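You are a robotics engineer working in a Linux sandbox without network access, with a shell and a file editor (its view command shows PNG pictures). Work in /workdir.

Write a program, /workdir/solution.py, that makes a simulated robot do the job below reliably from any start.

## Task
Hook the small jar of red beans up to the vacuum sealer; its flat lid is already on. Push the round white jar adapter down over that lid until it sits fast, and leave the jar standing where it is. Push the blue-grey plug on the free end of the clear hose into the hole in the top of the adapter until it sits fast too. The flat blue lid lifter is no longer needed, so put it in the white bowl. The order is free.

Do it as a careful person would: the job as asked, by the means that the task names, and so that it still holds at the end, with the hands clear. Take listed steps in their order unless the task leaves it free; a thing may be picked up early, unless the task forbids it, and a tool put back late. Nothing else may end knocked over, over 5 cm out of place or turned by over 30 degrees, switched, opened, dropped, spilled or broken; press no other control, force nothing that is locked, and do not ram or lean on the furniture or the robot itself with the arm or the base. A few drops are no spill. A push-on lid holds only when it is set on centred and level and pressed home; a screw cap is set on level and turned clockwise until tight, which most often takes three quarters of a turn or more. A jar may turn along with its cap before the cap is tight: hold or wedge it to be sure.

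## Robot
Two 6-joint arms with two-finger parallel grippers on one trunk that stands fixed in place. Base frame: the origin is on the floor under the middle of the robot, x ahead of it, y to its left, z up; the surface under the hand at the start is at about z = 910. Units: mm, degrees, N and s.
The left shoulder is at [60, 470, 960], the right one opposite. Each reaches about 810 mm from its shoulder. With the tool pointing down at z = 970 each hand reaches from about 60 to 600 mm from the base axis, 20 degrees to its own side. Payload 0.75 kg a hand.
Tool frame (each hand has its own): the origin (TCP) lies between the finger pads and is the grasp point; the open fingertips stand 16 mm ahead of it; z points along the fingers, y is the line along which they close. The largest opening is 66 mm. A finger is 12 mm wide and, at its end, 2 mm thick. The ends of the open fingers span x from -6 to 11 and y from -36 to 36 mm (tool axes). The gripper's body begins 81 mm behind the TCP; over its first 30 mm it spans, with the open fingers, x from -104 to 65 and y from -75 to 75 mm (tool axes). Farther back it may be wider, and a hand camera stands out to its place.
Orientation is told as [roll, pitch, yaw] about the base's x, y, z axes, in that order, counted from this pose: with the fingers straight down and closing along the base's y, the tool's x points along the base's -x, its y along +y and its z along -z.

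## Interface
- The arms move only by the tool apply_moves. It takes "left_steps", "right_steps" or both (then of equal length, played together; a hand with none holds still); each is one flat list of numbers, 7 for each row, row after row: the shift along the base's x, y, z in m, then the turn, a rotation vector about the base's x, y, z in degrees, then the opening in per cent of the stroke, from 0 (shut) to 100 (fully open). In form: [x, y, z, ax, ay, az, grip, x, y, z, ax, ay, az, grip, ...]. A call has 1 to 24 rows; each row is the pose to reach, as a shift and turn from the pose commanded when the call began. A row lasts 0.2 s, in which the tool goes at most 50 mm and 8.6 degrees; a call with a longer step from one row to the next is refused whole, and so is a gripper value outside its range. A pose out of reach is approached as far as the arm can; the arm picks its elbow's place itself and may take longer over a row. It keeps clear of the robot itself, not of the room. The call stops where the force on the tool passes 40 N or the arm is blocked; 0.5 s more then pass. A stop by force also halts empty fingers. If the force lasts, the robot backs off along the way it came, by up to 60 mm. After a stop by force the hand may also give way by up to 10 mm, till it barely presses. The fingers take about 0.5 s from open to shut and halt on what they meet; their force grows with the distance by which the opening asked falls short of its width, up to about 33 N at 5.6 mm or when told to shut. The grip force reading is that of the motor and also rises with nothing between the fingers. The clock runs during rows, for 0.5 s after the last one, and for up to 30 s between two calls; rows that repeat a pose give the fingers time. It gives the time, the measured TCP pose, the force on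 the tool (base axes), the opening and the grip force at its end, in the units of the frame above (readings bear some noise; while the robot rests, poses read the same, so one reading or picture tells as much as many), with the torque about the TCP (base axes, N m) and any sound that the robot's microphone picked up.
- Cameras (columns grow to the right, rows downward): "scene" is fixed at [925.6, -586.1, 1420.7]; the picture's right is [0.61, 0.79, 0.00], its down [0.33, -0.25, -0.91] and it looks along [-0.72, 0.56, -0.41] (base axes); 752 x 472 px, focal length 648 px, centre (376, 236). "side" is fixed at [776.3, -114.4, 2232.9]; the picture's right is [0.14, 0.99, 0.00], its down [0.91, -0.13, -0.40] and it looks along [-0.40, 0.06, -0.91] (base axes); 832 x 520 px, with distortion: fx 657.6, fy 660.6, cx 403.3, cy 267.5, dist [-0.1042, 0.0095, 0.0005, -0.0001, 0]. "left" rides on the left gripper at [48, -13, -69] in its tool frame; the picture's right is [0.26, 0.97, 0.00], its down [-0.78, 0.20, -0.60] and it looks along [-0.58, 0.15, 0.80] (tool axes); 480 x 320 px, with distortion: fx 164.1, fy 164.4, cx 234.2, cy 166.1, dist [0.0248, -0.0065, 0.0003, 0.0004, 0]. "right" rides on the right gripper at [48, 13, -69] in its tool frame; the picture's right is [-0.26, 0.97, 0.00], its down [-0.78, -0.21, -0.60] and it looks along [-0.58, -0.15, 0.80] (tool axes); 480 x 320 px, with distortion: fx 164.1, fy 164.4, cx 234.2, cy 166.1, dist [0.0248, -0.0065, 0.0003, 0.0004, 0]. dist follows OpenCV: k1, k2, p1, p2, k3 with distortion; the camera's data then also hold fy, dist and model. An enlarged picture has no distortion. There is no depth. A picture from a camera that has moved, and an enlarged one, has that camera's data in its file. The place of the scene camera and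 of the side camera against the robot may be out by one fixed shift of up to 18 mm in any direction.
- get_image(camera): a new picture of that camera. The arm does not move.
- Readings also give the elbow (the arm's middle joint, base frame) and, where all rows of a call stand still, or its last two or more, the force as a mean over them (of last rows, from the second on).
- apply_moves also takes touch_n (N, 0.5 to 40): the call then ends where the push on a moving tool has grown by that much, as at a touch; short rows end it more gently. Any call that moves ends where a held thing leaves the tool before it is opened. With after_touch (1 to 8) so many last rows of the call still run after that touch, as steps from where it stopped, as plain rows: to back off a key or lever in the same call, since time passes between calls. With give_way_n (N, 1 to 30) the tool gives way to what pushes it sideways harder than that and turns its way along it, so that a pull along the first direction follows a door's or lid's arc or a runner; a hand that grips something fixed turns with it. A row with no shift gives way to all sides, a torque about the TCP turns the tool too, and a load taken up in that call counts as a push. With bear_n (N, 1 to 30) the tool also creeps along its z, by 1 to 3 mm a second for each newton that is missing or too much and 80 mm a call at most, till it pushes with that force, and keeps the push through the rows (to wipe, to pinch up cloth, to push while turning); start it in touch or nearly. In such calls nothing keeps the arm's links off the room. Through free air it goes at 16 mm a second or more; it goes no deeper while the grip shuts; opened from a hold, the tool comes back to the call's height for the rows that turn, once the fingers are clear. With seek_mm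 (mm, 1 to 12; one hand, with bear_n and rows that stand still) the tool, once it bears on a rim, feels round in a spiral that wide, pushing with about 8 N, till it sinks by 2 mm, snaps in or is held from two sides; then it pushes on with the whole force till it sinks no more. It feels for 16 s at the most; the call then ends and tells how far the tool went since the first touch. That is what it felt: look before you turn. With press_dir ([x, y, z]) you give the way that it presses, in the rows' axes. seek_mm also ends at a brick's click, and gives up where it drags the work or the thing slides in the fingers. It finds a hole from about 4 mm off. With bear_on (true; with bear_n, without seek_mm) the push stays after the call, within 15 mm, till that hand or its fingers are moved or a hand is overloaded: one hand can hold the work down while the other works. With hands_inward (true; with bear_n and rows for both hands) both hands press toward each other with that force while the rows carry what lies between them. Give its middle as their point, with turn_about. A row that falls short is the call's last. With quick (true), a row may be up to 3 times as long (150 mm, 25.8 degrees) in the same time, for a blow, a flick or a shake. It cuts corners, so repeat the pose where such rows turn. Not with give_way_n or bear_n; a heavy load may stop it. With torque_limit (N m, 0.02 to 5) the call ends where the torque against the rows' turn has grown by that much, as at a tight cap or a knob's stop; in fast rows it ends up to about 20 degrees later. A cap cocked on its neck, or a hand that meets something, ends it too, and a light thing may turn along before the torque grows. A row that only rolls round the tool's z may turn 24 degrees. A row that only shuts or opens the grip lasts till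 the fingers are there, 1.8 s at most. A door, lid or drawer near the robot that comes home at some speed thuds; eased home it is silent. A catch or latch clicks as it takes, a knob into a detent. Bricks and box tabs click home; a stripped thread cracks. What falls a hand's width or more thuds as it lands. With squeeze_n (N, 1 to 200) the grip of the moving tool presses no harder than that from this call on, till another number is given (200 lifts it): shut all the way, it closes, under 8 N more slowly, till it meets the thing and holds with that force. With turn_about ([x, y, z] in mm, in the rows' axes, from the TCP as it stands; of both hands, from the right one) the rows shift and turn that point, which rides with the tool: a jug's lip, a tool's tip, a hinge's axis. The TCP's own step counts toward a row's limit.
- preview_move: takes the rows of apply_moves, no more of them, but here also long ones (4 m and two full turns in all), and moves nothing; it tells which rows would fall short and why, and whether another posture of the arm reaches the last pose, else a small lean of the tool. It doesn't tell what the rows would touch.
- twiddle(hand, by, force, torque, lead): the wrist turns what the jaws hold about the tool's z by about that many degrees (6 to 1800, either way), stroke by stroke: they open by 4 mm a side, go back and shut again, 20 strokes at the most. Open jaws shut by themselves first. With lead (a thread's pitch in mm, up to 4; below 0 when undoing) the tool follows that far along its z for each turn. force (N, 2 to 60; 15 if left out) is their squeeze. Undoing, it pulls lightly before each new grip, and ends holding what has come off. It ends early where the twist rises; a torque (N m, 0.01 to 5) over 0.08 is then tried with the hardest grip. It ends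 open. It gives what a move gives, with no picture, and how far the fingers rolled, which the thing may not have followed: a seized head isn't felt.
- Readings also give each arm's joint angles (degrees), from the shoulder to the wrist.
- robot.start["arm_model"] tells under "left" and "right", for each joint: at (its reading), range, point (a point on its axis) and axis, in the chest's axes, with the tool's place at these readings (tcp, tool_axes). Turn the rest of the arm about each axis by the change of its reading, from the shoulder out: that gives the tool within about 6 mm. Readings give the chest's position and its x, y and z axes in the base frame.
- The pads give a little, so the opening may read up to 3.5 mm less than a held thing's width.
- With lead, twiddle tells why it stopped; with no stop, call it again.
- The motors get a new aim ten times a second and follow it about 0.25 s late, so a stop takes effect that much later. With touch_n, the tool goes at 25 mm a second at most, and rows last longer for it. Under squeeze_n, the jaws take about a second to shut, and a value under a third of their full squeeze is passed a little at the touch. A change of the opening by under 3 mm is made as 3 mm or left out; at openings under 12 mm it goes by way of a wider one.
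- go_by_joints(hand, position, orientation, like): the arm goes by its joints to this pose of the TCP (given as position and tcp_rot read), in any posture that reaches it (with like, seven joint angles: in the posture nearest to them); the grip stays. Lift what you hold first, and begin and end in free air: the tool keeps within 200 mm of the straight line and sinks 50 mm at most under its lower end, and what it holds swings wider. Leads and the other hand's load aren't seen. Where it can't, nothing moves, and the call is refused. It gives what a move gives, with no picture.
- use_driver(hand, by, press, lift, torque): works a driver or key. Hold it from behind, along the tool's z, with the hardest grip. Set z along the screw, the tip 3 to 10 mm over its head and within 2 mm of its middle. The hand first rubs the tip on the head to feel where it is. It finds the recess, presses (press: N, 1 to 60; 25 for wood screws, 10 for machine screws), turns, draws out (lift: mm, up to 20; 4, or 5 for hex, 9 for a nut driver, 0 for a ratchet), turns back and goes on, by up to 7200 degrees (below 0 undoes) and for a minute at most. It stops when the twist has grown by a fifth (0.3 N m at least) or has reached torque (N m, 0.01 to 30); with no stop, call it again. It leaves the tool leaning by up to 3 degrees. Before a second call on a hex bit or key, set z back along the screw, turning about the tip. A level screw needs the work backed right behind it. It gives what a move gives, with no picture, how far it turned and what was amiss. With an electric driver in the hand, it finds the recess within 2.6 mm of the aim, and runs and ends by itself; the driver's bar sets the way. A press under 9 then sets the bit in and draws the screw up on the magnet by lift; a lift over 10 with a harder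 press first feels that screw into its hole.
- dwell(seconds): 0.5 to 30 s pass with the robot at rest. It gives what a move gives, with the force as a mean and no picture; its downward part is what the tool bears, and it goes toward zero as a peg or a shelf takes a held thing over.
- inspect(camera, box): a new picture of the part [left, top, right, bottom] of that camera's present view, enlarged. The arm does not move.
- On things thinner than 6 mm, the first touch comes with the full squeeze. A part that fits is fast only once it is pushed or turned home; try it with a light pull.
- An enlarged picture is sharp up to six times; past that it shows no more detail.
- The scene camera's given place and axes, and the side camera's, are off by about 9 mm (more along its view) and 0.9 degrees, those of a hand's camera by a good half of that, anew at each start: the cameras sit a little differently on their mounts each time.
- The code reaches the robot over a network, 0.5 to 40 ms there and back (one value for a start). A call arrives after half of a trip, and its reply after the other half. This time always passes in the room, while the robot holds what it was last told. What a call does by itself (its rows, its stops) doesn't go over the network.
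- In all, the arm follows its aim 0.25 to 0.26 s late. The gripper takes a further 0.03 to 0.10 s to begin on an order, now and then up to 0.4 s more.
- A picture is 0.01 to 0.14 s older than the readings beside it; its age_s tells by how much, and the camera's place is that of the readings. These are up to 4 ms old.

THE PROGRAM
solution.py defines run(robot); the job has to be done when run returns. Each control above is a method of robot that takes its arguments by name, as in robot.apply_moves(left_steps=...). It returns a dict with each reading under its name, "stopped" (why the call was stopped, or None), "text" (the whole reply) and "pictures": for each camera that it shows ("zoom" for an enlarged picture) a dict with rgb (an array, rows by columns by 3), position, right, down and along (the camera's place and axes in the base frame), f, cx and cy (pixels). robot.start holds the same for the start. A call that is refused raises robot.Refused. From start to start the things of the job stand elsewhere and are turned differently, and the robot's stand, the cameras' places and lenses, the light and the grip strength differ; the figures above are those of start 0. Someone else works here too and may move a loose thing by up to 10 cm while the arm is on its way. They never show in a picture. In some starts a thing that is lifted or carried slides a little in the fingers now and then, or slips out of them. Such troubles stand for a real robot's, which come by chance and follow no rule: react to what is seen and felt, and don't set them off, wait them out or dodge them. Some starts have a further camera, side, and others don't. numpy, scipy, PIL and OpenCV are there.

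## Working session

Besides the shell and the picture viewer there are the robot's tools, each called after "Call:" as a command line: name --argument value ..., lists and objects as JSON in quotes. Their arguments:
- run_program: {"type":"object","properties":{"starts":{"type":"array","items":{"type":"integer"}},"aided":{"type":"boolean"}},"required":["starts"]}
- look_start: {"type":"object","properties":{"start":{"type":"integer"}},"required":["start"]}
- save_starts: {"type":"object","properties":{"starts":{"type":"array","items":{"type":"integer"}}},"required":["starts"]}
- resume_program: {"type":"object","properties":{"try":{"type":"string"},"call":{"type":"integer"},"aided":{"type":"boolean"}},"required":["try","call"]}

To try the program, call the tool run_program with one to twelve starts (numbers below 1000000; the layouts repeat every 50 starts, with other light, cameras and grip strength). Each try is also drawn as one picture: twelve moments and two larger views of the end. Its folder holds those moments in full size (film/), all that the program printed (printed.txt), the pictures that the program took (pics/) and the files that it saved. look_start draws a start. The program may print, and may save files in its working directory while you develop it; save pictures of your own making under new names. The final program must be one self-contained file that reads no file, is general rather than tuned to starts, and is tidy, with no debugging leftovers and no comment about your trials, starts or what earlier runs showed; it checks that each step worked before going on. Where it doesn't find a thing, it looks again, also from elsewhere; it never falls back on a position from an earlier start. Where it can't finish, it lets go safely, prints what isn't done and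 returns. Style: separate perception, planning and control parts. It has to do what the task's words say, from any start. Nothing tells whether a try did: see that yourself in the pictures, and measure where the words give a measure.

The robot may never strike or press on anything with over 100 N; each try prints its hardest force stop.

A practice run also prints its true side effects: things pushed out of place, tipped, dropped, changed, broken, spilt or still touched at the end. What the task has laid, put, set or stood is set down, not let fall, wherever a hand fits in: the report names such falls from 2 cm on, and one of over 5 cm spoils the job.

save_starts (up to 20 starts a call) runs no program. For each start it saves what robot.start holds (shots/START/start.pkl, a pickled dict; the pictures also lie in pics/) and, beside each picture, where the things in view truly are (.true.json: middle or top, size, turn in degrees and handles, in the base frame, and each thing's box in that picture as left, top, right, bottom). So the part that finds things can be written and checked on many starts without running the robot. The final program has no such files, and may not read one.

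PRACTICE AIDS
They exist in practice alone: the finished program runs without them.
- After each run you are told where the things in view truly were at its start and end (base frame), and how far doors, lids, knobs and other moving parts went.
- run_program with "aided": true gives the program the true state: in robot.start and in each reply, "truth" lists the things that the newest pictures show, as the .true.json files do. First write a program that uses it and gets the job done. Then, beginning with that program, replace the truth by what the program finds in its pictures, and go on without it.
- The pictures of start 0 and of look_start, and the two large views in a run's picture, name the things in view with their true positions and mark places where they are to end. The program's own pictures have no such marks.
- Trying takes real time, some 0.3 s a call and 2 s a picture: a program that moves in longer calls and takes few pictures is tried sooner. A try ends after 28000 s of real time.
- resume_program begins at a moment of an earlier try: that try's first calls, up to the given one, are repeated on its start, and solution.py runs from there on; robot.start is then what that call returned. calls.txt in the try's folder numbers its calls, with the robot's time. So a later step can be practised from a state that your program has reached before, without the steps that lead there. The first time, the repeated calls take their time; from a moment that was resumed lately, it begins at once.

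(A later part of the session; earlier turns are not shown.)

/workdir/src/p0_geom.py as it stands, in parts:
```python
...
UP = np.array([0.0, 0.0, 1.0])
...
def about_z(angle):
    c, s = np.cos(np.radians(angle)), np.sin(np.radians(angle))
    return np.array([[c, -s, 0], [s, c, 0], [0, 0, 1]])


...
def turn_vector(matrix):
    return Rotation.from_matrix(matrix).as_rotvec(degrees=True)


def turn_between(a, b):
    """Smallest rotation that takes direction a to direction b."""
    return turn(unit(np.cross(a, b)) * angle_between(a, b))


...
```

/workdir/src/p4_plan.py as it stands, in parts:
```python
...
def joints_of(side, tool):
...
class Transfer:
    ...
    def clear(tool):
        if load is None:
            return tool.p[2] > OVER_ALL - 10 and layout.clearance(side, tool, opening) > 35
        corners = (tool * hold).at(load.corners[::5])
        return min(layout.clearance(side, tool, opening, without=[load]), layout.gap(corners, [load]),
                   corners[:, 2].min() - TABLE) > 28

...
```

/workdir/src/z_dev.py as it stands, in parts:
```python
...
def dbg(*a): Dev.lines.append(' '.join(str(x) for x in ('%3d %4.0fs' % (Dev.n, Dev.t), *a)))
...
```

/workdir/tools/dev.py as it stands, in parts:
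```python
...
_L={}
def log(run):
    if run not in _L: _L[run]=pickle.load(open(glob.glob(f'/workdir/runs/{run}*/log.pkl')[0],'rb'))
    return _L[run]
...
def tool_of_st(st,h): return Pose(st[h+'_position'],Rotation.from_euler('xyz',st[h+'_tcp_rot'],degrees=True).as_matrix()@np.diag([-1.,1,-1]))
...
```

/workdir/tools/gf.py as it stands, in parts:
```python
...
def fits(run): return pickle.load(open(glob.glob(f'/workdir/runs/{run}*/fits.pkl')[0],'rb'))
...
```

Call:
run_program --starts '[31,2,43,12]' --aided true

```text
start 31: the program ran to its end; ended at 493 s after 417 calls; force stops 0; side effects: none; picture: runs/018_start31/film.png
truly, at the start (base frame, mm): sealed bean jar middle [375.0, 202.0, 971.0], turned -18.0 degrees; jar sealer adapter middle [367.0, 71.0, 936.0], turned 9.0 degrees; lid lifter middle [434.0, -36.0, 919.0], turned 163.0 degrees; used dish top [440.0, -229.0, 918.0], turned -34.0 degrees; sealed bean jar lid middle [375.0, 202.0, 1032.0], turned -88.0 degrees; grey hose plug middle [442.0, 339.0, 916.0], turned -78.0 degrees; used dish middle [440.0, -229.0, 944.0], turned -34.0 degrees; spare jar lid middle [545.0, -385.0, 912.0], turned -50.0 degrees; empty pint jar middle [590.0, -600.0, 971.0], turned -80.0 degrees; bent used jar lid middle [525.0, -678.0, 914.0], turned 110.0 degrees; clear hose middle [609.0, 290.0, 956.0]; top right unit drawer middle [457.0, -455.0, 781.0], slid to 0.0 (shut 0.0, open 475.0)
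truly, at the end (base frame, mm): sealed bean jar middle [374.0, 200.0, 971.0], turned -16.0 degrees; jar sealer adapter middle [374.0, 200.0, 1044.0], turned -5.0 degrees; lid lifter middle [443.0, -229.0, 956.0], turned 165.0 degrees; used dish top [442.0, -229.0, 918.0], turned -33.0 degrees; grey hose plug middle [374.0, 201.0, 1077.0], turned 78.0 degrees; sealed bean jar lid middle [374.0, 200.0, 1032.0], turned -85.0 degrees; clear hose middle [561.0, 251.0, 1068.0]; spare jar lid middle [545.0, -385.0, 912.0], turned -50.0 degrees; used dish middle [442.0, -229.0, 944.0], turned -33.0 degrees; empty pint jar middle [590.0, -600.0, 971.0], turned -80.0 degrees; bent used jar lid middle [525.0, -678.0, 914.0], turned 110.0 degrees; top right unit drawer middle [457.0, -455.0, 781.0], slid to 0.0 (shut 0.0, open 475.0); screw band middle [685.0, 472.0, 919.0], turned -90.0 degrees
truly, parts that move: top right unit drawer slides from 0 (shut) to 475 (open) mm: 0 at the start, 0 to 0 on the way, 0 at the end; sealer lock lever turns from 0 (shut) to 75 (open) degrees: 0 at the start, 0 to 0 on the way, -0 at the end; sealer lid turns from 0 (shut) to 100 (open) degrees: -0 at the start, -0 to -0 on the way, -0 at the end; stop button slides from 0 (shut) to 2 (open) mm: -0 at the start, -0 to -0 on the way, -0 at the end; seal button slides from 0 (shut) to 2 (open) mm: -0 at the start, -0 to -0 on the way, -0 at the end; vacuum button slides from 0 (shut) to 2 (open) mm: -0 at the start, -0 to -0 on the way, -0 at the end; second right unit drawer slides from 0 (shut) to 475 (open) mm: 0 at the start, 0 to 0 on the way, 0 at the end
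Trouble: the lid lifter is not in the bowl
Trouble: the bowl was not found
Trouble: the bowl was not found
Trouble: the bowl was not found
Trouble: the bowl was not found
Not done: the lid lifter is not in its place
417  493s END cpu 119

start 2: the program ran to its end; ended at 563 s after 432 calls; force stops 0; side effects: none; picture: runs/018_start2/film.png
truly, at the start (base frame, mm): sealed bean jar middle [320.0, 208.0, 971.0], turned -43.0 degrees; jar sealer adapter middle [463.0, 1.0, 936.0], turned -1.0 degrees; lid lifter middle [367.0, -4.0, 919.0], turned -111.0 degrees; used dish top [307.0, -168.0, 918.0], turned -78.0 degrees; sealed bean jar lid middle [320.0, 208.0, 1032.0], turned -113.0 degrees; grey hose plug middle [442.0, 339.0, 916.0], turned -78.0 degrees; spare jar lid middle [545.0, -385.0, 912.0], turned -50.0 degrees; used dish middle [307.0, -168.0, 944.0], turned -78.0 degrees; empty pint jar middle [590.0, -600.0, 971.0], turned -80.0 degrees; clear hose middle [609.0, 290.0, 956.0]; bent used jar lid middle [525.0, -678.0, 914.0], turned 110.0 degrees; top right unit drawer middle [457.0, -455.0, 781.0], slid to 0.0 (shut 0.0, open 475.0)
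truly, at the end (base frame, mm): sealed bean jar middle [321.0, 207.0, 971.0], turned -40.0 degrees; jar sealer adapter middle [321.0, 207.0, 1044.0], turned 9.0 degrees; lid lifter middle [306.0, -169.0, 956.0], turned -108.0 degrees; used dish top [307.0, -170.0, 918.0], turned -79.0 degrees; grey hose plug middle [321.0, 207.0, 1077.0], turned 89.0 degrees; sealed bean jar lid middle [321.0, 207.0, 1032.0], turned -109.0 degrees; clear hose middle [530.0, 254.0, 1070.0]; spare jar lid middle [545.0, -385.0, 912.0], turned -50.0 degrees; empty pint jar middle [590.0, -600.0, 971.0], turned -80.0 degrees; used dish middle [307.0, -170.0, 944.0], turned -79.0 degrees; bent used jar lid middle [525.0, -678.0, 914.0], turned 110.0 degrees; top right unit drawer middle [457.0, -455.0, 781.0], slid to 0.0 (shut 0.0, open 475.0); screw band middle [685.0, 472.0, 919.0], turned -90.0 degrees; flat jar lid middle [685.0, 472.0, 912.0], turned 70.0 degrees
truly, parts that move: top right unit drawer slides from 0 (shut) to 475 (open) mm: 0 at the start, 0 to 0 on the way, 0 at the end; sealer lid turns from 0 (shut) to 100 (open) degrees: -0 at the start, -0 to -0 on the way, -0 at the end; sealer lock lever turns from 0 (shut) to 75 (open) degrees: 0 at the start, 0 to 0 on the way, -0 at the end; vacuum button slides from 0 (shut) to 2 (open) mm: -0 at the start, -0 to -0 on the way, -0 at the end; seal button slides from 0 (shut) to 2 (open) mm: -0 at the start, -0 to -0 on the way, -0 at the end; stop button slides from 0 (shut) to 2 (open) mm: -0 at the start, -0 to -0 on the way, -0 at the end; right middle cupboard door turns from 0 (shut) to 108 (open) degrees: 0 at the start, 0 to 0 on the way, 0 at the end
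Trouble: the lid lifter is not in the bowl
Trouble: the bowl was not found
Trouble: the bowl was not found
Trouble: the bowl was not found
Trouble: the bowl was not found
Not done: the lid lifter is not in its place
432  563s END cpu 138

start 43: the program ran to its end; ended at 2518 s after 2245 calls; force stops 0; side effects: none; picture: runs/018_start43/film.png
truly, at the start (base frame, mm): sealed bean jar middle [371.0, 316.0, 971.0], turned 6.0 degrees; jar sealer adapter middle [490.0, 155.0, 936.0], turned -39.0 degrees; lid lifter middle [337.0, 95.0, 919.0], turned 25.0 degrees; used dish top [318.0, -277.0, 918.0], turned 70.0 degrees; sealed bean jar lid middle [371.0, 316.0, 1032.0], turned -63.0 degrees; used dish middle [318.0, -277.0, 944.0], turned 70.0 degrees; grey hose plug middle [442.0, 339.0, 916.0], turned -78.0 degrees; spare jar lid middle [545.0, -385.0, 912.0], turned -50.0 degrees; empty pint jar middle [590.0, -600.0, 971.0], turned -80.0 degrees; clear hose middle [609.0, 290.0, 956.0]; bent used jar lid middle [525.0, -678.0, 914.0], turned 110.0 degrees; top right unit drawer middle [457.0, -455.0, 781.0], slid to 0.0 (shut 0.0, open 475.0)
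truly, at the end (base frame, mm): sealed bean jar middle [372.0, 315.0, 971.0], turned 6.0 degrees; jar sealer adapter middle [372.0, 315.0, 1044.0], turned -37.0 degrees; lid lifter middle [326.0, -274.0, 956.0], turned 28.0 degrees; used dish top [326.0, -273.0, 918.0], turned 75.0 degrees; sealed bean jar lid middle [372.0, 315.0, 1032.0], turned -63.0 degrees; used dish middle [326.0, -273.0, 944.0], turned 75.0 degrees; grey hose plug middle [442.0, 339.0, 916.0], turned -78.0 degrees; spare jar lid middle [545.0, -385.0, 912.0], turned -50.0 degrees; empty pint jar middle [590.0, -600.0, 971.0], turned -80.0 degrees; bent used jar lid middle [525.0, -678.0, 914.0], turned 110.0 degrees; clear hose middle [609.0, 290.0, 956.0]; screw band middle [685.0, 472.0, 919.0], turned -90.0 degrees; flat jar lid middle [685.0, 472.0, 912.0], turned 70.0 degrees; kitchen scale tare button middle [464.0, 825.0, 929.0], slid to -0.0 (shut 0.0, open 2.0)
truly, parts that move: top right unit drawer slides from 0 (shut) to 475 (open) mm: 0 at the start, 0 to 0 on the way, 0 at the end; kitchen scale tare button slides from 0 (shut) to 2 (open) mm: -0 at the start, -0 to -0 on the way, -0 at the end; sealer lid turns from 0 (shut) to 100 (open) degrees: -0 at the start, -0 to -0 on the way, -0 at the end; sealer lock lever turns from 0 (shut) to 75 (open) degrees: 0 at the start, 0 to 0 on the way, 0 at the end; right middle cupboard door turns from 0 (shut) to 108 (open) degrees: 0 at the start, 0 to 0 on the way, 0 at the end; vacuum button slides from 0 (shut) to 2 (open) mm: -0 at the start, -0 to -0 on the way, -0 at the end; stop button slides from 0 (shut) to 2 (open) mm: -0 at the start, -0 to -0 on the way, -0 at the end
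Trouble: the lid lifter is not in the bowl
Trouble: the bowl was not found
Trouble: there is no room to take the plug
Trouble: the plug could not be taken
Trouble: the bowl was not found
Trouble: the bowl was not found
Trouble: the plug could not be taken
Trouble: the plug could not be taken
Trouble: the bowl was not found
Trouble: the plug could not be taken
Not done: the lid lifter is not in its place
Not done: the plug is not in its place
2245 2518s END cpu 737

start 12: the program ran to its end; ended at 571 s after 434 calls; force stops 1, the hardest at 40 N; side effects: none; picture: runs/018_start12/film.png
truly, at the start (base frame, mm): sealed bean jar middle [426.0, 143.0, 971.0], turned -53.0 degrees; jar sealer adapter middle [598.0, -123.0, 936.0], turned -179.0 degrees; lid lifter middle [421.0, -9.0, 919.0], turned -71.0 degrees; used dish top [462.0, -275.0, 918.0], turned -100.0 degrees; sealed bean jar lid middle [426.0, 143.0, 1032.0], turned -123.0 degrees; used dish middle [462.0, -275.0, 944.0], turned -100.0 degrees; grey hose plug middle [542.0, 239.0, 916.0], turned -78.0 degrees
truly, at the end (base frame, mm): sealed bean jar middle [424.0, 140.0, 971.0], turned -47.0 degrees; jar sealer adapter middle [424.0, 140.0, 1044.0], turned 170.0 degrees; lid lifter middle [461.0, -274.0, 956.0], turned -88.0 degrees; used dish top [462.0, -275.0, 918.0], turned -100.0 degrees; used dish middle [462.0, -275.0, 944.0], turned -100.0 degrees; grey hose plug middle [424.0, 141.0, 1077.0], turned 70.0 degrees; sealed bean jar lid middle [424.0, 140.0, 1032.0], turned -116.0 degrees; spare jar lid middle [645.0, -485.0, 912.0], turned -50.0 degrees; clear hose middle [634.0, 169.0, 1068.0]
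truly, parts that move: top right unit drawer slides from 0 (shut) to 475 (open) mm: 0 at the start, 0 to 0 on the way, 0 at the end; sealer lock lever turns from 0 (shut) to 75 (open) degrees: 0 at the start, 0 to 0 on the way, -0 at the end; sealer lid turns from 0 (shut) to 100 (open) degrees: -0 at the start, -0 to -0 on the way, -0 at the end; right middle cupboard door turns from 0 (shut) to 108 (open) degrees: 0 at the start, 0 to 0 on the way, 0 at the end; second right unit drawer slides from 0 (shut) to 475 (open) mm: 0 at the start, 0 to 0 on the way, 0 at the end
Trouble: the lid lifter is not in the bowl
Trouble: the bowl was not found
Trouble: the bowl was not found
Trouble: the bowl was not found
Trouble: the bowl was not found
Not done: the lid lifter is not in its place
434  571s END cpu 119
```

```bash
cd /workdir && cat > tools/d.sh <<'E'
#!/bin/sh
# d.sh RUN [from] [to]: short debug log
grep -v -E '^ *[0-9]+ +[0-9]+s {4,}(move|right|scene|left|side)' runs/$1/dbg.txt | awk -v a=${2:-0} -v b=${3:-99999} '$1>=a && $1<=b' | sed -E 's/ +/ /g' | cut -c1-${4:-150}
E
chmod +x tools/d.sh; tools/d.sh 018_start31 0 215 | grep -v -E 'glimpse|check|standoff' ; tools/d.sh 018_start43 150 420 | grep -v glimpse | head -70
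```

```text
 15 24s mount right [-2.9 -5.2 9.2] [-0.3 0.8 0.2] 0.8233693550578034
 20 34s mount left [-1.7 1.1 3.4] [-0.1 0.4 0.3] 0.8190518348633358
 27 43s take adapter left final True cost 0.1 [-64. 41. 61. 32. 82. -99.]
 39 60s miss [-1.4 0. -2.5]
 40 62s width 38.9
 42 67s carried adapter [-52. 14. 63. 27. 89. -65.]
 46 75s GAP [ 3.3 3.1 59.4] ax [0.4 2.2] true [ 3.8 1. 59.7] tilt 2 F [5.8, -10.4, 4.2] op 38.9
 49 78s GAP [ 0.9 -0.8 62.1] ax [-0.1 -0.7] true [ 1.1 -0.7 62.7] tilt 1 F [-9.1, 14.3, -13.7] op 38.9
 52 81s GAP [ 0.2 -0.3 23.9] ax [-0.1 -0.8] true [ 0. 0.4 23.7] tilt 1 F [9.6, -14.9, 8.1] op 38.9
 56 84s GAP [0.1 0.4 5.9] ax [0. 0.1] true [-0. 0.9 5.7] tilt 0 F [10.0, -14.7, 6.5] op 38.9
 66 93s GAP [ 0.5 0.1 -14.7] ax [-0. 0.3] true [ 0. -0.1 -15.3] tilt 0 F [2.3, -5.9, 14.5] op 38.9
 69 98s adapter released ja[375 202 971] t0 ad[ 375 202 1042] t0 pl[442 339 916] t90 li[434 -36 919] t0 bo[ 440 -229 944] t0
 74 104s press look adapter [ 376.5 207.5 1039.4] err [ 1.5 5.5 -2.6] tilt 2.7 sup 0.82 seen 1.00
 76 105s press look adapter [ 376.7 206.4 1039.1] err [ 1.7 4.4 -2.9] tilt 3.3 sup 0.78 seen 0.82
 81 112s bear 4 [ 378.8 202.7 1077.9] [7.5, -6.9, 22.0] snaps 0 None ja[375 202 971] t0 ad[ 375 202 1042] t0 pl[442 339 916] t90 li[434 -36 919] t0 bo
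 82 115s bear 8 [ 378.6 202.9 1077.9] [-1.8, 1.3, 10.6] snaps 0 None ja[375 202 971] t0 ad[ 375 202 1042] t0 pl[442 339 916] t90 li[434 -36 919] t0 bo
 83 117s >> heard: snap
 83 117s bear 12 [ 378.7 202.8 1077.9] [8.1, -5.5, 26.7] snaps 1 None ja[375 202 971] t0 ad[ 375 202 1042] t0 pl[442 339 916] t90 li[434 -36 919] t0 b
 85 119s adapter pressed ja[375 202 971] t0 ad[ 375 202 1044] t0 pl[442 339 916] t90 li[434 -36 919] t0 bo[ 440 -229 944] t0
 86 123s take lid lifter right final True cost 2.0 [50. 48. 53. -4. 62. 69.]
 98 138s miss [ 0.4 -1.4 1.3]
 99 139s width 24.1
101 144s carried lid lifter [35. 26. 62. -6. 86. 49.]
104 146s bowl bowl [ 440.4 -227.3 943.1] err [ 0.4 1.7 -0.9] tilt 2.7 sup 0.74 seen 0.39
108 149s bowl bowl [ 440.9 -226.4 943.1] err [ 0.9 2.6 -0.9] tilt 2.8 sup 0.76 seen 0.32
109 149s hold [ 7.2 0. 21.3] [ -0. 100. -0.] (array([ 7. , -2.4, 21.7]), array([11.3, 98.3, 9.9]), np.float64(0.92), np.float64(0.59))
114 154s lowered ja[375 202 971] t0 ad[ 375 202 1044] t0 pl[442 339 916] t90 li[ 443 -229 956] t1 bo[ 442 -229 944] t0
117 158s released ja[375 202 971] t0 ad[ 375 202 1044] t0 pl[442 339 916] t90 li[ 443 -229 956] t1 bo[ 442 -229 944] t0
117 158s TROUBLE the lid lifter is not in the bowl
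128 164s FIND bowl
184 229s TROUBLE the bowl was not found
195 234s FIND bowl
185 210s check right lid lifter [ 333.3 -278.8 954.3] err [ 7.3 -4.8 -1.7] head 28 pitch 1 roll -1 sup 0.90 seen 1.00
188 217s check left adapter [472. 150.8 939.9] err [-18. -4.2 3.9] tilt 5.2 sup 0.61 seen 1.00
190 220s check left jar [ 356.6 305. 1033.4] err [-14.4 -11. 0.4] tilt 6.6 sup 0.86 seen 0.92
192 223s check left plug [427.8 321. 916.8] err [-14.2 -18. 0.8] head -77 pitch -2 roll 2 sup 0.97 seen 1.00
192 223s take adapter left final True cost 0.0 [-33. 35. 65. -15. 65. 47.]
194 228s standoff 110 adapter [480.4 150.4 942.2] err [-9.6 -4.6 6.2] tilt 6.2 sup 0.74 seen 1.00
198 232s standoff 40 adapter [484.5 154.8 940.4] err [-5.5 -0.2 4.4] tilt 6.3 sup 0.81 seen 1.00
200 233s standoff 10 adapter [487.1 157.2 940.2] err [-2.9 2.2 4.2] tilt 6.4 sup 0.77 seen 0.99
202 236s miss [-0.2 -1.3 -0.1]
203 237s width 41.6
205 242s carried adapter [-20. 3. 71. -17. 94. 52.]
211 258s GAP [ -5.9 -13.8 70.5] ax [-0.4 0. ] true [ -5.8 -14. 71.7] tilt 1 F [6.1, -3.4, 0.9] op 41.6
214 260s GAP [ 0.3 -0.7 61.6] ax [ 0.2 -0.1] true [-0.1 0. 61.7] tilt 1 F [13.6, -4.4, 9.4] op 41.6
218 264s GAP [-2.2 3.9 23.7] ax [ 1.3 -0.5] true [-2.6 3.2 23.7] tilt 1 F [-10.0, 4.1, -7.4] op 41.6
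221 266s GAP [-1.6 -0.3 24.6] ax [0.6 0.7] true [-1.3 -1.3 24.7] tilt 2 F [13.5, -3.1, 7.2] op 41.6
226 270s GAP [-1.1 0.2 6.1] ax [-0.3 -0.1] true [-0.9 -1. 6.7] tilt 2 F [-9.9, 2.0, -7.3] op 41.6
229 272s GAP [-0.6 0.1 5.7] ax [-0.1 -0.2] true [ 0.1 -0.9 5.7] tilt 2 F [-9.3, 2.3, -7.0] op 41.6
237 278s GAP [-0.6 1.2 6.3] ax [-1.7 0.3] true [-0.2 -0.1 6.7] tilt 4 F [-11.8, 1.0, -10.1] op 41.6
241 281s GAP [ 0. -0.1 6.5] ax [-0.1 0. ] true [ 0. -1. 6.7] tilt 2 F [12.9, -3.5, 7.1] op 41.6
249 288s GAP [0.4 0.1 8.4] ax [-1.4 0.3] true [ 0.6 -1.2 8.7] tilt 4 F [-11.5, 2.5, -9.4] op 41.6
254 291s GAP [-1.1 -0.5 7.4] ax [-0.1 -0.6] true [-1. -1.7 7.7] tilt 2 F [5.1, -3.1, -3.0] op 41.6
259 295s GAP [-0.4 0.2 5.9] ax [-0.1 -0.7] true [ 0. -0.7 6.7] tilt 2 F [-9.4, 3.7, -9.0] op 41.6
269 304s GAP [ -0.1 -0.2 -14.6] ax [ 0.5 -1.9] true [ -0.2 -0.1 -15.3] tilt 2 F [5.8, -0.4, 15.7] op 41.6
272 308s adapter released ja[371 315 971] t0 ad[ 371 315 1042] t0 pl[442 339 916] t90 li[ 326 -274 956] t0 bo[ 326 -273 944] t0
275 312s press look adapter [ 358.3 306.8 1042.2] err [-12.7 -8.2 0.2] tilt 6.4 sup 0.85 seen 1.00
277 314s press look adapter [ 360.2 310.4 1040.9] err [-10.8 -4.6 -1.1] tilt 6.6 sup 0.89 seen 0.82
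281 320s bear 4 [ 365.3 311.2 1080. ] [-1.4, 1.2, 7.4] snaps 0 None ja[371 315 971] t0 ad[ 371 315 1042] t0 pl[442 339 916] t90 li[ 326 -274 956] t0 b
282 322s bear 8 [ 365.5 311.2 1079.9] [-0.8, 0.6, 17.0] snaps 0 None ja[372 315 971] t0 ad[ 371 315 1042] t0 pl[442 339 916] t90 li[ 326 -274 956] t0 
283 325s bear 12 [ 365.6 311.2 1079.8] [2.4, -2.4, 24.1] snaps 0 None ja[372 315 971] t0 ad[ 371 315 1042] t0 pl[442 339 916] t90 li[ 326 -274 956] t0
284 327s >> heard: snap
284 327s bear 16 [ 365.6 311.2 1079.8] [4.4, -2.5, 26.6] snaps 1 None ja[372 315 971] t0 ad[ 372 315 1042] t0 pl[442 339 916] t90 li[ 326 -274 956] t0
286 329s adapter pressed ja[372 315 971] t0 ad[ 372 315 1044] t0 pl[442 339 916] t90 li[ 326 -274 956] t0 bo[ 326 -273 944] t0
286 329s TROUBLE there is no room to take the plug
303 347s FIND bowl
347 395s check right lid lifter [ 333.1 -278.8 954.1] err [ 7.1 -4.8 -1.9] head 28 pitch 1 roll -1 sup 0.90 seen 1.00
350 402s check left jar with the adapter [ 358.4 303.5 1044. ] err [-13.6 -11.5 -0. ] tilt 7.0 sup 0.82 seen 0.86
352 405s check left plug [434.5 315.8 925.1] err [ -7.5 -23.2 9.1] head -79 pitch 4 roll 2 sup 0.96 seen 1.00
352 405s take plug left final False cost 4.5 [ 0. 32. 89. -50. 82. 105.]
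356 415s NOT WHERE PLANNED
367 422s FIND bowl
411 470s check right lid lifter [ 333. -279.2 948.1] err [ 7. -5.2 -7.9] head 28 pitch -10 roll -3 sup 0.86 seen 1.00
414 476s check left jar with the adapter [ 358.8 303.8 1044.3] err [-13.2 -11.2 0.3] tilt 7.0 sup 0.80 seen 0.87
416 480s check left plug [434.8 316.4 926. ] err [ -7.2 -22.6 10. ] head -78 pitch 3 roll 4 sup 0.96 seen 1.00
416 480s take plug left final False cost 4.6 [ 1. 32. 89. -50. 82. 105.]
420 489s NOT WHERE PLANNED
```

```bash
cd /workdir && tools/d.sh 018_start43 0 185 | grep -E 'mount|bowl|hold|lower|releas|miss|width'; python tools/gf.py 018_start31 4 104 108 109 119-123 018_start43:353-356 418-420
```

```text
 4 4s glimpse bowl [ 315. -267.6 944. ] err [-3. 9.4 0. ] tilt 1.0 
 14 17s mount right [ 6.9 -1.4 -7.9] [-0.2 0.6 0.2] 0.9612804857581018
 15 17s check right bowl [ 325.2 -281.4 945.7] err [ 7.2 -4.4 1.7] tilt 3.9 sup 0.74 seen 1.00
 18 25s mount left [ 2.6 -2.6 -5.8] [0.2 0.5 0.1] 0.8527898354233424
 46 63s miss [ 1.1 -0.4 2.3]
 47 64s width 23.0
 52 72s bowl bowl [ 321.9 -276.9 943.1] err [ 3.9 0.1 -0.9] tilt 1.1 sup 0.85 seen 0.39
 54 74s bowl bowl [ 320.1 -274.9 943.8] err [ 2.1 2.1 -0.2] tilt 1.8 sup 0.89 seen 0.33
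 55 74s hold [26. 0. 18.] [ 103. 0. -147.6] (array([25.8, -0.3, 15.6]), array([-104.7, -2.7, 144.7]), np.float64(0.91), np.float64(0.52))
 58 77s lowered ja[371 316 971] t0 ad[490 155 936] t0 pl[442 339 916] t90 li[ 326 -274 956] t0 bo[ 326 -273 944] t0
 61 81s released ja[371 316 971] t0 ad[490 155 936] t0 pl[442 339 916] t90 li[ 326 -274 956] t0 bo[ 326 -273 944] t0
 61 81s TROUBLE the lid lifter is not in the bowl
 65 86s glimpse bowl [ 323. -264. 944.] err [-3. 9. 0.] tilt 1.0 
 76 86s FIND bowl
127 153s TROUBLE the bowl was not found
131 159s glimpse bowl [ 323. -264. 944.] err [-3. 9. 0.] tilt 1.0 
142 159s FIND bowl
```

View /workdir/view/m.png

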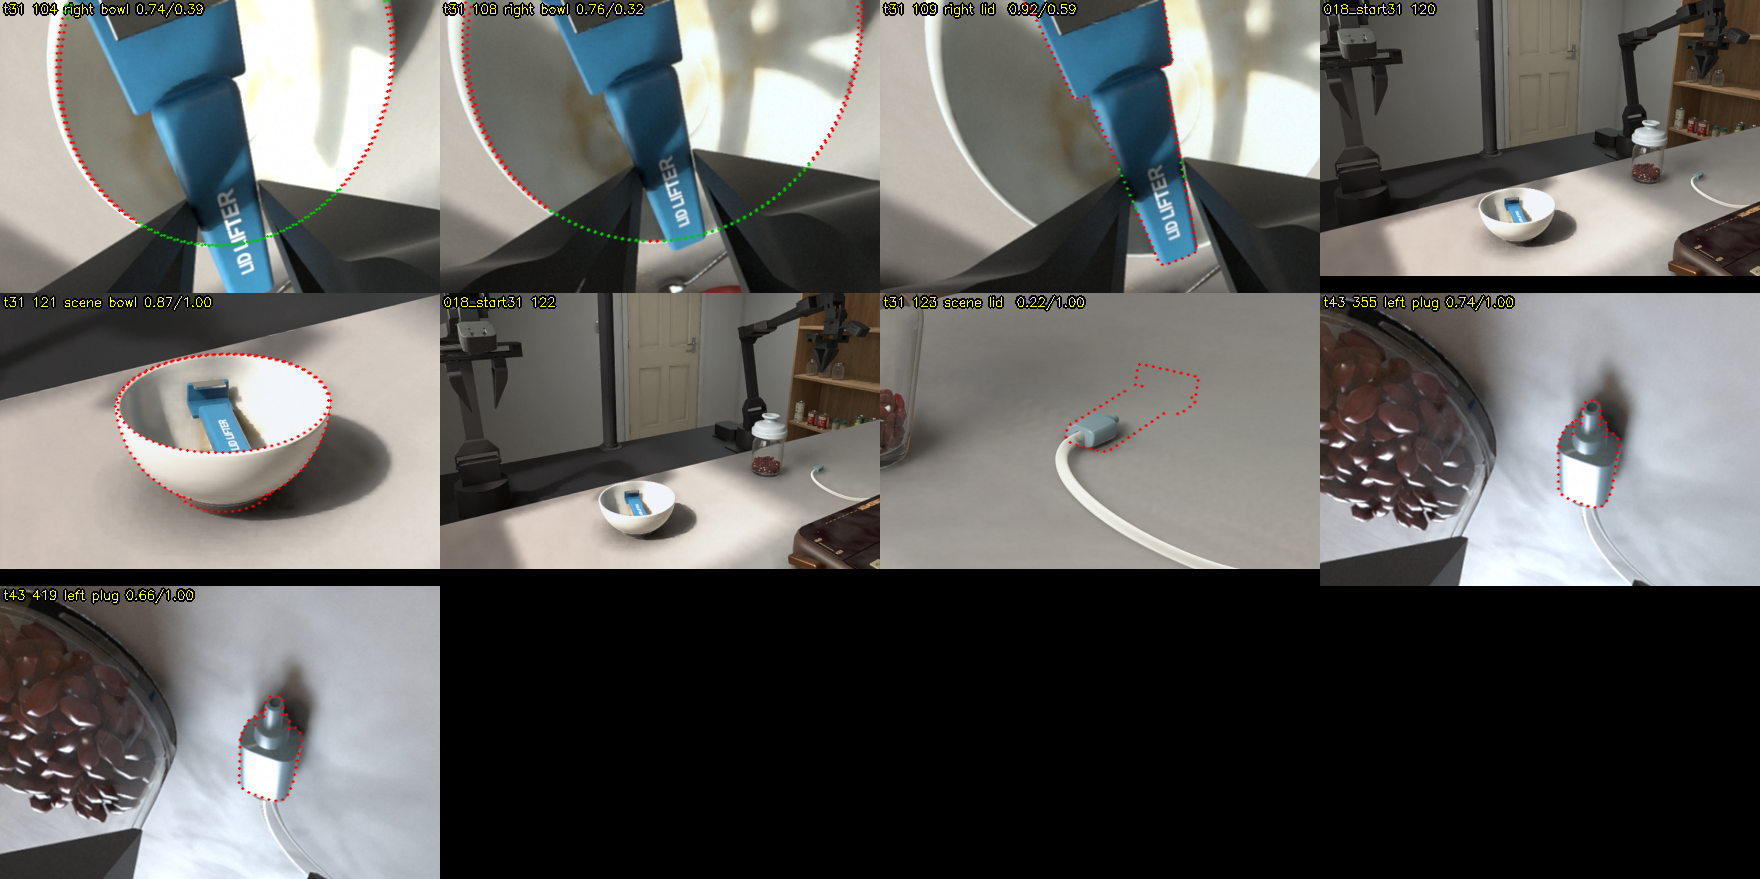

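```bash
cd /workdir && cat > /tmp/t.py <<'E'
exec(open('/workdir/tools/gf.py').read().split("if __name__")[0])
for run in sys.argv[1:]:
    L={e['n']:e for e in log(run)}; print(run)
    for side in ('left','right'):
        seen=set()
        for f in fits(run):
            if f['cam']==side and f['kind'] in ('adapter','jar','bowl','jar with the adapter') and f['support']>.7 and f['seen']>.8 and f['n']<420:
                st=L[f['n']]['st']
                if st['left_opening']<45 and st['left_opening']>35 and f['kind']=='adapter': continue
                T=tool_of_st(st,side); q=joints_of(side,T); key=(f['kind'],*np.round(q/12))
                if key in seen: continue
                seen.add(key); ax=f['pose'][1][:,2]; w=turn_vector(turn_between(ax,UP))
                loc=about_z(q[0]).T@w
                print('  ',side[0],f['n'],f['kind'][:7].ljust(7),q.round().astype(int),'tool',(T.R.T@w).round(1),'armplane',loc[:2].round(1))
    _L.clear()
E
python /tmp/t.py 018_start43 018_start2 018_start12 018_start31
```

```text
018_start43
   l 21 adapter [-36  17  68   0  71   0] tool [-6.3 -1.5  2.9] armplane [ 6.9 -1.5]
   l 23 jar     [-25  -8  85   0  78   0] tool [-5.3 -3.4  2.4] armplane [ 5.8 -3.5]
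   l 125 jar     [-26  -8  85   0  78   0] tool [-6.  -1.5  2.9] armplane [ 6.7 -1.5]
   l 194 adapter [-29  29  56 -15  82  46] tool [-5.2  2.8  1.8] armplane [ 5.9 -2. ]
   l 198 adapter [-31  33  60 -14  73  47] tool [-5.2  3.   1.9] armplane [ 6.1 -1.7]
   l 275 adapter [-27   4  73   1  93   0] tool [-6.3 -1.2  1.1] armplane [ 6.3 -1.1]
   l 277 adapter [-29   2  83   1  85  -1] tool [-6.4 -1.4  1.1] armplane [ 6.5 -1.3]
   l 350 jar wit [-25  -9  84   0  80   0] tool [-6.1 -1.7  2.9] armplane [ 6.8 -1.7]
   r 15 bowl    [38 -3 84  0 91  0] tool [-3.4  1.8  0.5] armplane [3.4 1.8]
   r 208 jar     [69 45 36 -1 40  1] tool [-2.2 -2.6  3.5] armplane [ 4.1 -2.6]
   r 211 jar     [ 56  46  42  52  41 -57] tool [-0.9 -2.4  2.2] armplane [ 3.3 -0.7]
018_start2
   l 34 jar     [-29  -6  82 -22  89  54] tool [-0.7 -3.4  0.4] armplane [-2.4 -2.5]
   l 38 adapter [-45  30  60  -9  59  18] tool [ 1.8 -1.5 -1.1] armplane [-2.5 -0.9]
   l 41 adapter [-46  40  57  -9  52  17] tool [ 1.9 -1.4 -1.2] armplane [-2.5 -0.9]
   l 45 adapter [-47  44  55  -9  51  17] tool [ 1.9 -2.1 -1.2] armplane [-2.7 -1.5]
   l 124 jar wit [-45 -10  84   0  81   0] tool [ 2.1 -1.5 -1. ] armplane [-2.3 -1.4]
   r 19 bowl    [ 55 -10  94   0  71   0] tool [-1.1 -0.7  0.5] armplane [ 1.2 -0.7]
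   r 53 jar     [68 26 63  0 39  0] tool [-0.7 -2.2  0.9] armplane [ 1.2 -2.2]
   r 298 jar wit [69 31 43  0 54  0] tool [-1.  -1.7  1.2] armplane [ 1.6 -1.7]
018_start12
   l 27 jar     [-43  16  61   0  79   0] tool [-2.3  1.5  1. ] armplane [2.6 1.5]
   l 221 adapter [-75  55  36  56  90 -90] tool [-0.8 -1.   1.2] armplane [1.  1.4]
   l 224 adapter [-69  60  33  56  83 -90] tool [-0.8 -0.1  1.2] armplane [0.3 1.4]
   l 268 adapter [-42  23  54   0  79   0] tool [-0.2  0.2  0.1] armplane [0.2 0.2]
   l 271 adapter [-42  27  53   0  83   0] tool [-0.2 -0.1  0.1] armplane [ 0.2 -0.1]
   r 18 bowl    [27 -1 87  0 70  1] tool [ 1.9  0.9 -0.9] armplane [-2.1  0.9]
   r 22 adapter [34 41 31  0 83  0] tool [ 1.9  0.2 -0.9] armplane [-2.1  0.2]
   r 110 bowl    [ 35  -1  67   0 105   0] tool [ 1.8  0.6 -0.3] armplane [-1.8  0.6]
   r 192 adapter [ 42  28  69 -27  45  40] tool [ 1.9 -1.6 -1.9] armplane [-3.1 -0.2]
   r 194 adapter [ 39  38  65 -27  39  40] tool [ 1.8 -1.1 -1.7] armplane [-2.7  0.1]
   r 198 adapter [ 38  43  60 -27  38  39] tool [ 1.7 -0.5 -1.7] armplane [-2.5  0.5]
   r 214 adapter [50 36 37  2 82  1] tool [ 1.8  0.4 -0.8] armplane [-1.9  0.4]
   r 234 jar     [59 25 60 -1 44  1] tool [ 0.4 -1.  -0.5] armplane [-0.6 -0.9]
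   r 305 jar wit [60 26 52  0 51  1] tool [ 1.6 -0.2 -1.9] armplane [-2.4 -0.2]
018_start31
   l 23 adapter [-55   7  79   0  69   0] tool [ 1.6 -2.2 -0.8] armplane [-1.8 -2.2]
   l 25 jar     [-42  -2  79   0  78   0] tool [ 1.6 -0.  -0.7] armplane [-1.8 -0. ]
   l 31 adapter [-70  42  42  32 101 -95] tool [-0.8  1.3  0.5] armplane [-1.5  0.7]
   l 33 adapter [-66  42  51  32  91 -97] tool [-0.7  1.4  0.4] armplane [-1.5  0.6]
   l 37 adapter [-65  43  55  32  86 -97] tool [-0.5  2.2  0.3] armplane [-2.2  0.4]
   l 74 adapter [-40  18  58   0  94   0] tool [ 2.  -1.7 -0.4] armplane [-2.1 -1.7]
   l 76 adapter [-40  15  68   0  86   0] tool [ 1.9 -2.6 -0.3] armplane [-2.  -2.6]
   l 182 jar wit [-42  -2  78   0  80   0] tool [ 1.5 -1.9 -0.7] armplane [-1.6 -1.9]
   l 246 jar wit [-43  -2  78   0  80  -1] tool [ 1.4 -2.  -0.7] armplane [-1.5 -2. ]
   r 45 jar     [66 34 47 -1 48  1] tool [-0.1  1.4  0.1] armplane [0.1 1.4]
   r 241 bowl    [ 34  -1  67   0 104   0] tool [-0.2 -1.6  0. ] armplane [ 0.2 -1.6]
   r 270 jar wit [65 36 38  0 55  1] tool [-0.4 -1.1  0.4] armplane [ 0.5 -1.1]
```

```bash
cd /workdir && grep -n -B6 -A6 'stopped' runs/018_start12/dbg.txt | cut -c1-210; awk '$1>=205 && $1<=269' runs/018_start43/dbg.txt | sed -E 's/ +/ /g' | cut -c1-150
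```

```text
97-271  363s press look adapter [ 424.4  142.4 1042.8] err [-1.6 -0.6  0.8] tilt 0.2 sup 0.80 seen 0.86
98-276  370s bear 4 [ 425.9  141.3 1081.2] [18.3, -14.5, 15.8] snaps 0 None ja[426 143 971] t0 ad[ 426  143 1042] t0 pl[542 239 916] t90 li[ 461 -274  956] t3 bo[ 462 -275  944] t0
99-277  372s bear 8 [ 425.9  141.3 1081.2] [16.4, -13.2, 19.3] snaps 0 None ja[426 143 971] t0 ad[ 426  143 1042] t0 pl[542 239 916] t90 li[ 461 -274  956] t3 bo[ 462 -275  944] t0
100-278  375s bear 12 [ 425.1  141.6 1081.4] [16.4, -13.4, 25.0] snaps 0 None ja[426 143 971] t0 ad[ 426  143 1042] t0 pl[542 239 916] t90 li[ 461 -274  956] t3 bo[ 462 -275  944] t0
101-279  377s bear 16 [ 424.8  141.9 1081.5] [15.1, -13.0, 29.8] snaps 0 None ja[426 143 971] t0 ad[ 426  143 1042] t0 pl[542 239 916] t90 li[ 461 -274  956] t3 bo[ 462 -275  944] t0
102-280  379s >> heard: snap
103:280  379s >> stopped in row 7 (left hand): the force on the tool passed its limit at 40 N (the readings are from after the stop); the commanded pose is now the measured one
104:280  379s bear 20 [ 425.7  143.9 1084.7] [2.0, -1.2, 1.8] snaps 1 stopped in row 7 (left hand): the force on the tool passed its limit at 40 N (the readings are from after the stop); the commanded pose is n
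105-282  381s adapter pressed ja[426 143 971] t0 ad[ 426  143 1044] t0 pl[542 239 916] t90 li[ 461 -274  956] t3 bo[ 462 -275  944] t0
106-284  389s take plug left final True cost 2.4 [-24.  48.  50.  -9.  77.  58.]
107-288  396s standoff 110 plug [541.7 240.2 916.8] err [-0.3  1.2  0.8] head -81 pitch -3 roll 3 sup 0.94 seen 1.00
108-292  400s standoff 40 plug [541.4 240.  917.6] err [-0.6  1.   1.6] head -81 pitch -3 roll 1 sup 0.82 seen 1.00
109-296  404s standoff 10 plug [541.2 239.7 917. ] err [-0.8  0.7  1. ] head -81 pitch -2 roll 1 sup 0.75 seen 1.00
110-298  406s miss [-1.9  1.1 -0.9]
205 242s carried adapter [-20. 3. 71. -17. 94. 52.]
208 252s right [-11. -30.2 92.8] ax [ 0.3 -3. ] sd [1.7 3.4 1.3] over [0. 0. 0.] jar 0.71/1.00 adapter 0.74/1.00
209 252s scene [-14.5 -5.1 67.4] ax [-0.4 0.6] sd [3.3 3.3 1.4] over [0. 0. 0.] jar 0.80/1.00 adapter 0.76/1.00
211 258s right [ -5.8 -11.3 71.5] ax [-0.3 -0.6] sd [0.6 4.4 1.1] over [0. 0. 0.] jar 0.75/1.00 adapter 0.66/1.00
211 258s GAP [ -5.9 -13.8 70.5] ax [-0.4 0. ] true [ -5.8 -14. 71.7] tilt 1 F [6.1, -3.4, 0.9] op 41.6
212 260s move 62 [ 0.6 -0.5 61.3] 0.6
213 260s scene [-0.1 -0.3 61.3] ax [0.1 0.5] sd [1.8 1.8 0.8] over [-8.6 8.7 -2.8] jar 0.87/1.00 adapter 0.78/1.00
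214 260s right [ 0.2 -1.2 62.2] ax [ 0.5 -0.8] sd [0.4 1.9 0.5] over [0.2 2.5 0.2] jar 0.62/1.00 adapter 0.66/1.00
214 260s GAP [ 0.3 -0.7 61.6] ax [ 0.2 -0.1] true [-0.1 0. 61.7] tilt 1 F [13.6, -4.4, 9.4] op 41.6
215 263s move 24 [-1.6 1.4 24.2] 0.2
216 264s move 24 [-0.8 1.1 23.8] 0.2
217 264s scene [ 1.1 0.6 24.5] ax [ 2.2 -0.6] sd [1.6 1.7 0.7] over [-9.1 9.1 -3. ] jar 0.72/1.00 adapter 0.83/0.89
218 264s right [-2.8 0.6 24.5] ax [ 0.4 -0.5] sd [0.4 2.1 0.5] over [0.1 2.1 0.2] jar 0.62/1.00 adapter 0.63/0.94
218 264s GAP [-2.2 3.9 23.7] ax [ 1.3 -0.5] true [-2.6 3.2 23.7] tilt 1 F [-10.0, 4.1, -7.4] op 41.6
219 266s move 24 [-1. -0.5 25. ] 0.4
220 266s scene [-0.5 -1.3 24.8] ax [1.3 0.3] sd [1.6 1.7 0.7] over [-5.8 5.8 -1.9] jar 0.74/1.00 adapter 0.83/0.92
221 266s right [-2.1 -2.6 25.6] ax [-1. 1.9] sd [0.4 2.2 0.5] over [-0.1 -1.3 0.5] jar 0.62/1.00 adapter 0.73/0.94
221 266s GAP [-1.6 -0.3 24.6] ax [0.6 0.7] true [-1.3 -1.3 24.7] tilt 2 F [13.5, -3.1, 7.2] op 41.6
222 268s move 6 [-1.3 -1.3 5.4] 0.5
223 269s move 6 [-1.4 -1.3 5.2] 0.4
224 270s move 6 [-0.6 0.1 5.4] 0.5
225 270s scene [-1.7 0.8 5.5] ax [ 0.4 -0.3] sd [1.6 1.7 0.7] over [-4.9 4.8 -1.6] jar 0.82/0.38 adapter 0.80/0.93
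226 270s right [-1.5 0.7 6.9] ax [-1.9 0.4] sd [0.4 2.2 0.5] over [-0.3 -3.7 0.8] jar 0.89/0.26 adapter 0.76/0.94
226 270s GAP [-1.1 0.2 6.1] ax [-0.3 -0.1] true [-0.9 -1. 6.7] tilt 2 F [-9.9, 2.0, -7.3] op 41.6
227 272s move 6 [-0.4 -0. 5.5] 0.2
228 272s scene [-0.8 0.2 5.3] ax [ 0.5 -0.3] sd [1.6 1.7 0.7] over [-5.5 5.5 -1.8] jar 0.80/0.39 adapter 0.81/0.93
229 272s right [-1. 0.3 6.5] ax [-1.9 0.3] sd [0.4 2.2 0.5] over [-0.3 -3.4 0.7] jar 0.92/0.26 adapter 0.75/0.94
229 272s GAP [-0.6 0.1 5.7] ax [-0.1 -0.2] true [ 0.1 -0.9 5.7] tilt 2 F [-9.3, 2.3, -7.0] op 41.6
230 274s move 3.5 [0.4 0.5 2. ] 0.2
231 274s move 1.5 [-0.2 -0.1 0.8] 0.2
232 275s move 0 [-0.1 -0.4 0.8] 0.4
233 276s move -2 [ 0. -0.8 0.8] 0.9
234 277s move -5 [ 0.2 -1. 1.5] 2.2
236 278s scene [-1.1 1.7 5.8] ax [-0.9 -0. ] sd [1.7 1.7 0.7] over [-5.7 5.7 -1.9] jar 0.72/0.48 adapter 0.76/1.00
237 278s right [-0.9 1.7 7.2] ax [-3.3 0.8] sd [0.4 2.2 0.5] over [-0.3 -3.4 0.7] jar 0.73/0.44 adapter 0.74/1.00
237 278s GAP [-0.6 1.2 6.3] ax [-1.7 0.3] true [-0.2 -0.1 6.7] tilt 4 F [-11.8, 1.0, -10.1] op 41.6
238 280s move 6 [ 1. -0.7 6.9] 0.1
239 281s move 6 [ 0.3 -0. 6.7] 0.1
240 281s scene [ 1. -1.1 6.5] ax [ 0.7 -0.2] sd [1.6 1.7 0.7] over [-6.3 6.3 -2.1] jar 0.77/0.44 adapter 0.81/0.93
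241 281s right [-0.3 -0.1 7.4] ax [-1.7 0.6] sd [0.4 2.2 0.5] over [-0.3 -3.1 0.7] jar 0.80/0.44 adapter 0.75/0.95
241 281s GAP [ 0. -0.1 6.5] ax [-0.1 0. ] true [ 0. -1. 6.7] tilt 2 F [12.9, -3.5, 7.1] op 41.6
242 283s move 3.5 [0.4 0.1 4.9] 0.2
243 284s move 1.5 [-0.5 0.9 1. ] 0.1
244 285s move 0 [ 0.2 -0.5 0.1] 0.3
245 286s move -2 [ 0.2 -0.5 0.3] 0.6
246 287s move -5 [ 0.3 -0.7 1.3] 1.9
248 288s scene [-0.1 0.6 7.9] ax [-0.7 0. ] sd [1.6 1.7 0.7] over [-5.5 5.4 -1.8] jar 0.71/0.52 adapter 0.77/1.00
249 288s right [-0.1 0.1 9.5] ax [-3.1 1.1] sd [0.4 2.2 0.5] over [-0.3 -3.2 0.7] jar 0.73/0.52 adapter 0.68/1.00
249 288s GAP [0.4 0.1 8.4] ax [-1.4 0.3] true [ 0.6 -1.2 8.7] tilt 4 F [-11.5, 2.5, -9.4] op 41.6
250 289s move 6 [0.9 1.2 5.9] 0.2
251 290s move 6 [0.3 0.8 5.1] 0.3
252 291s move 6 [-1.6 -0.6 7.3] 0.5
253 291s scene [-0.3 -1.3 7.4] ax [ 0.4 -0.8] sd [1.6 1.7 0.7] over [-6. 6. -2.] jar 0.80/0.45 adapter 0.81/0.92
254 291s right [-1.5 -0.5 8.6] ax [-2. 0.2] sd [0.4 2.2 0.5] over [-0.3 -3.4 0.7] jar 0.77/0.43 adapter 0.75/0.95
254 291s GAP [-1.1 -0.5 7.4] ax [-0.1 -0.6] true [-1. -1.7 7.7] tilt 2 F [5.1, -3.1, -3.0] op 41.6
255 293s move 6 [-0.8 -0.5 5.8] 0.6
256 294s move 6 [-0.5 0.4 5.5] 0.7
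257 295s move 6 [-0.4 0.4 5.7] 0.7
258 295s scene [ 0.3 -0.6 5.8] ax [ 0.5 -0.8] sd [1.6 1.7 0.7] over [-5.3 5.2 -1.7] jar 0.87/0.27 adapter 0.80/0.93
259 295s right [-0.7 0.9 6.7] ax [-1.8 -0.2] sd [0.4 2.2 0.5] over [-0.3 -3.7 0.7] jar 0.64/0.55 adapter 0.75/0.94
259 295s GAP [-0.4 0.2 5.9] ax [-0.1 -0.7] true [ 0. -0.7 6.7] tilt 2 F [-9.4, 3.7, -9.0] op 41.6
260 297s move 3.5 [-0. -0.5 3.7] 0.6
261 298s move 1.5 [-0.7 -0. 1. ] 0.5
262 299s move 0 [-0.2 0.8 -0.9] 0.7
263 300s move -2 [-0.1 0.2 -3. ] 0.7
264 301s move -5 [-0.4 0.1 -5.1] 0.8
265 302s move -9 [ 0. -0. -10.] 0.8
266 303s move -13 [ -0.1 -0.1 -13.8] 0.8
267 304s move -17 [ 0.8 -1.4 -15. ] 0.6
268 304s scene [ -0.5 0.3 -15.2] ax [ 1.3 -2.2] sd [1.6 1.6 0.7] over [-4.5 4.5 -1.5] jar 0.00/0.00 adapter 0.80/0.91
269 304s right [ -0.3 2.3 -14.6] ax [-0.8 -1.9] sd [0.4 2.2 0.5] over [-0.3 -3.2 0.7] jar 0.00/0.00 adapter 0.72/0.94
269 304s GAP [ -0.1 -0.2 -14.6] ax [ 0.5 -1.9] true [ -0.2 -0.1 -15.3] tilt 2 F [5.8, -0.4, 15.7] op 41.6
```

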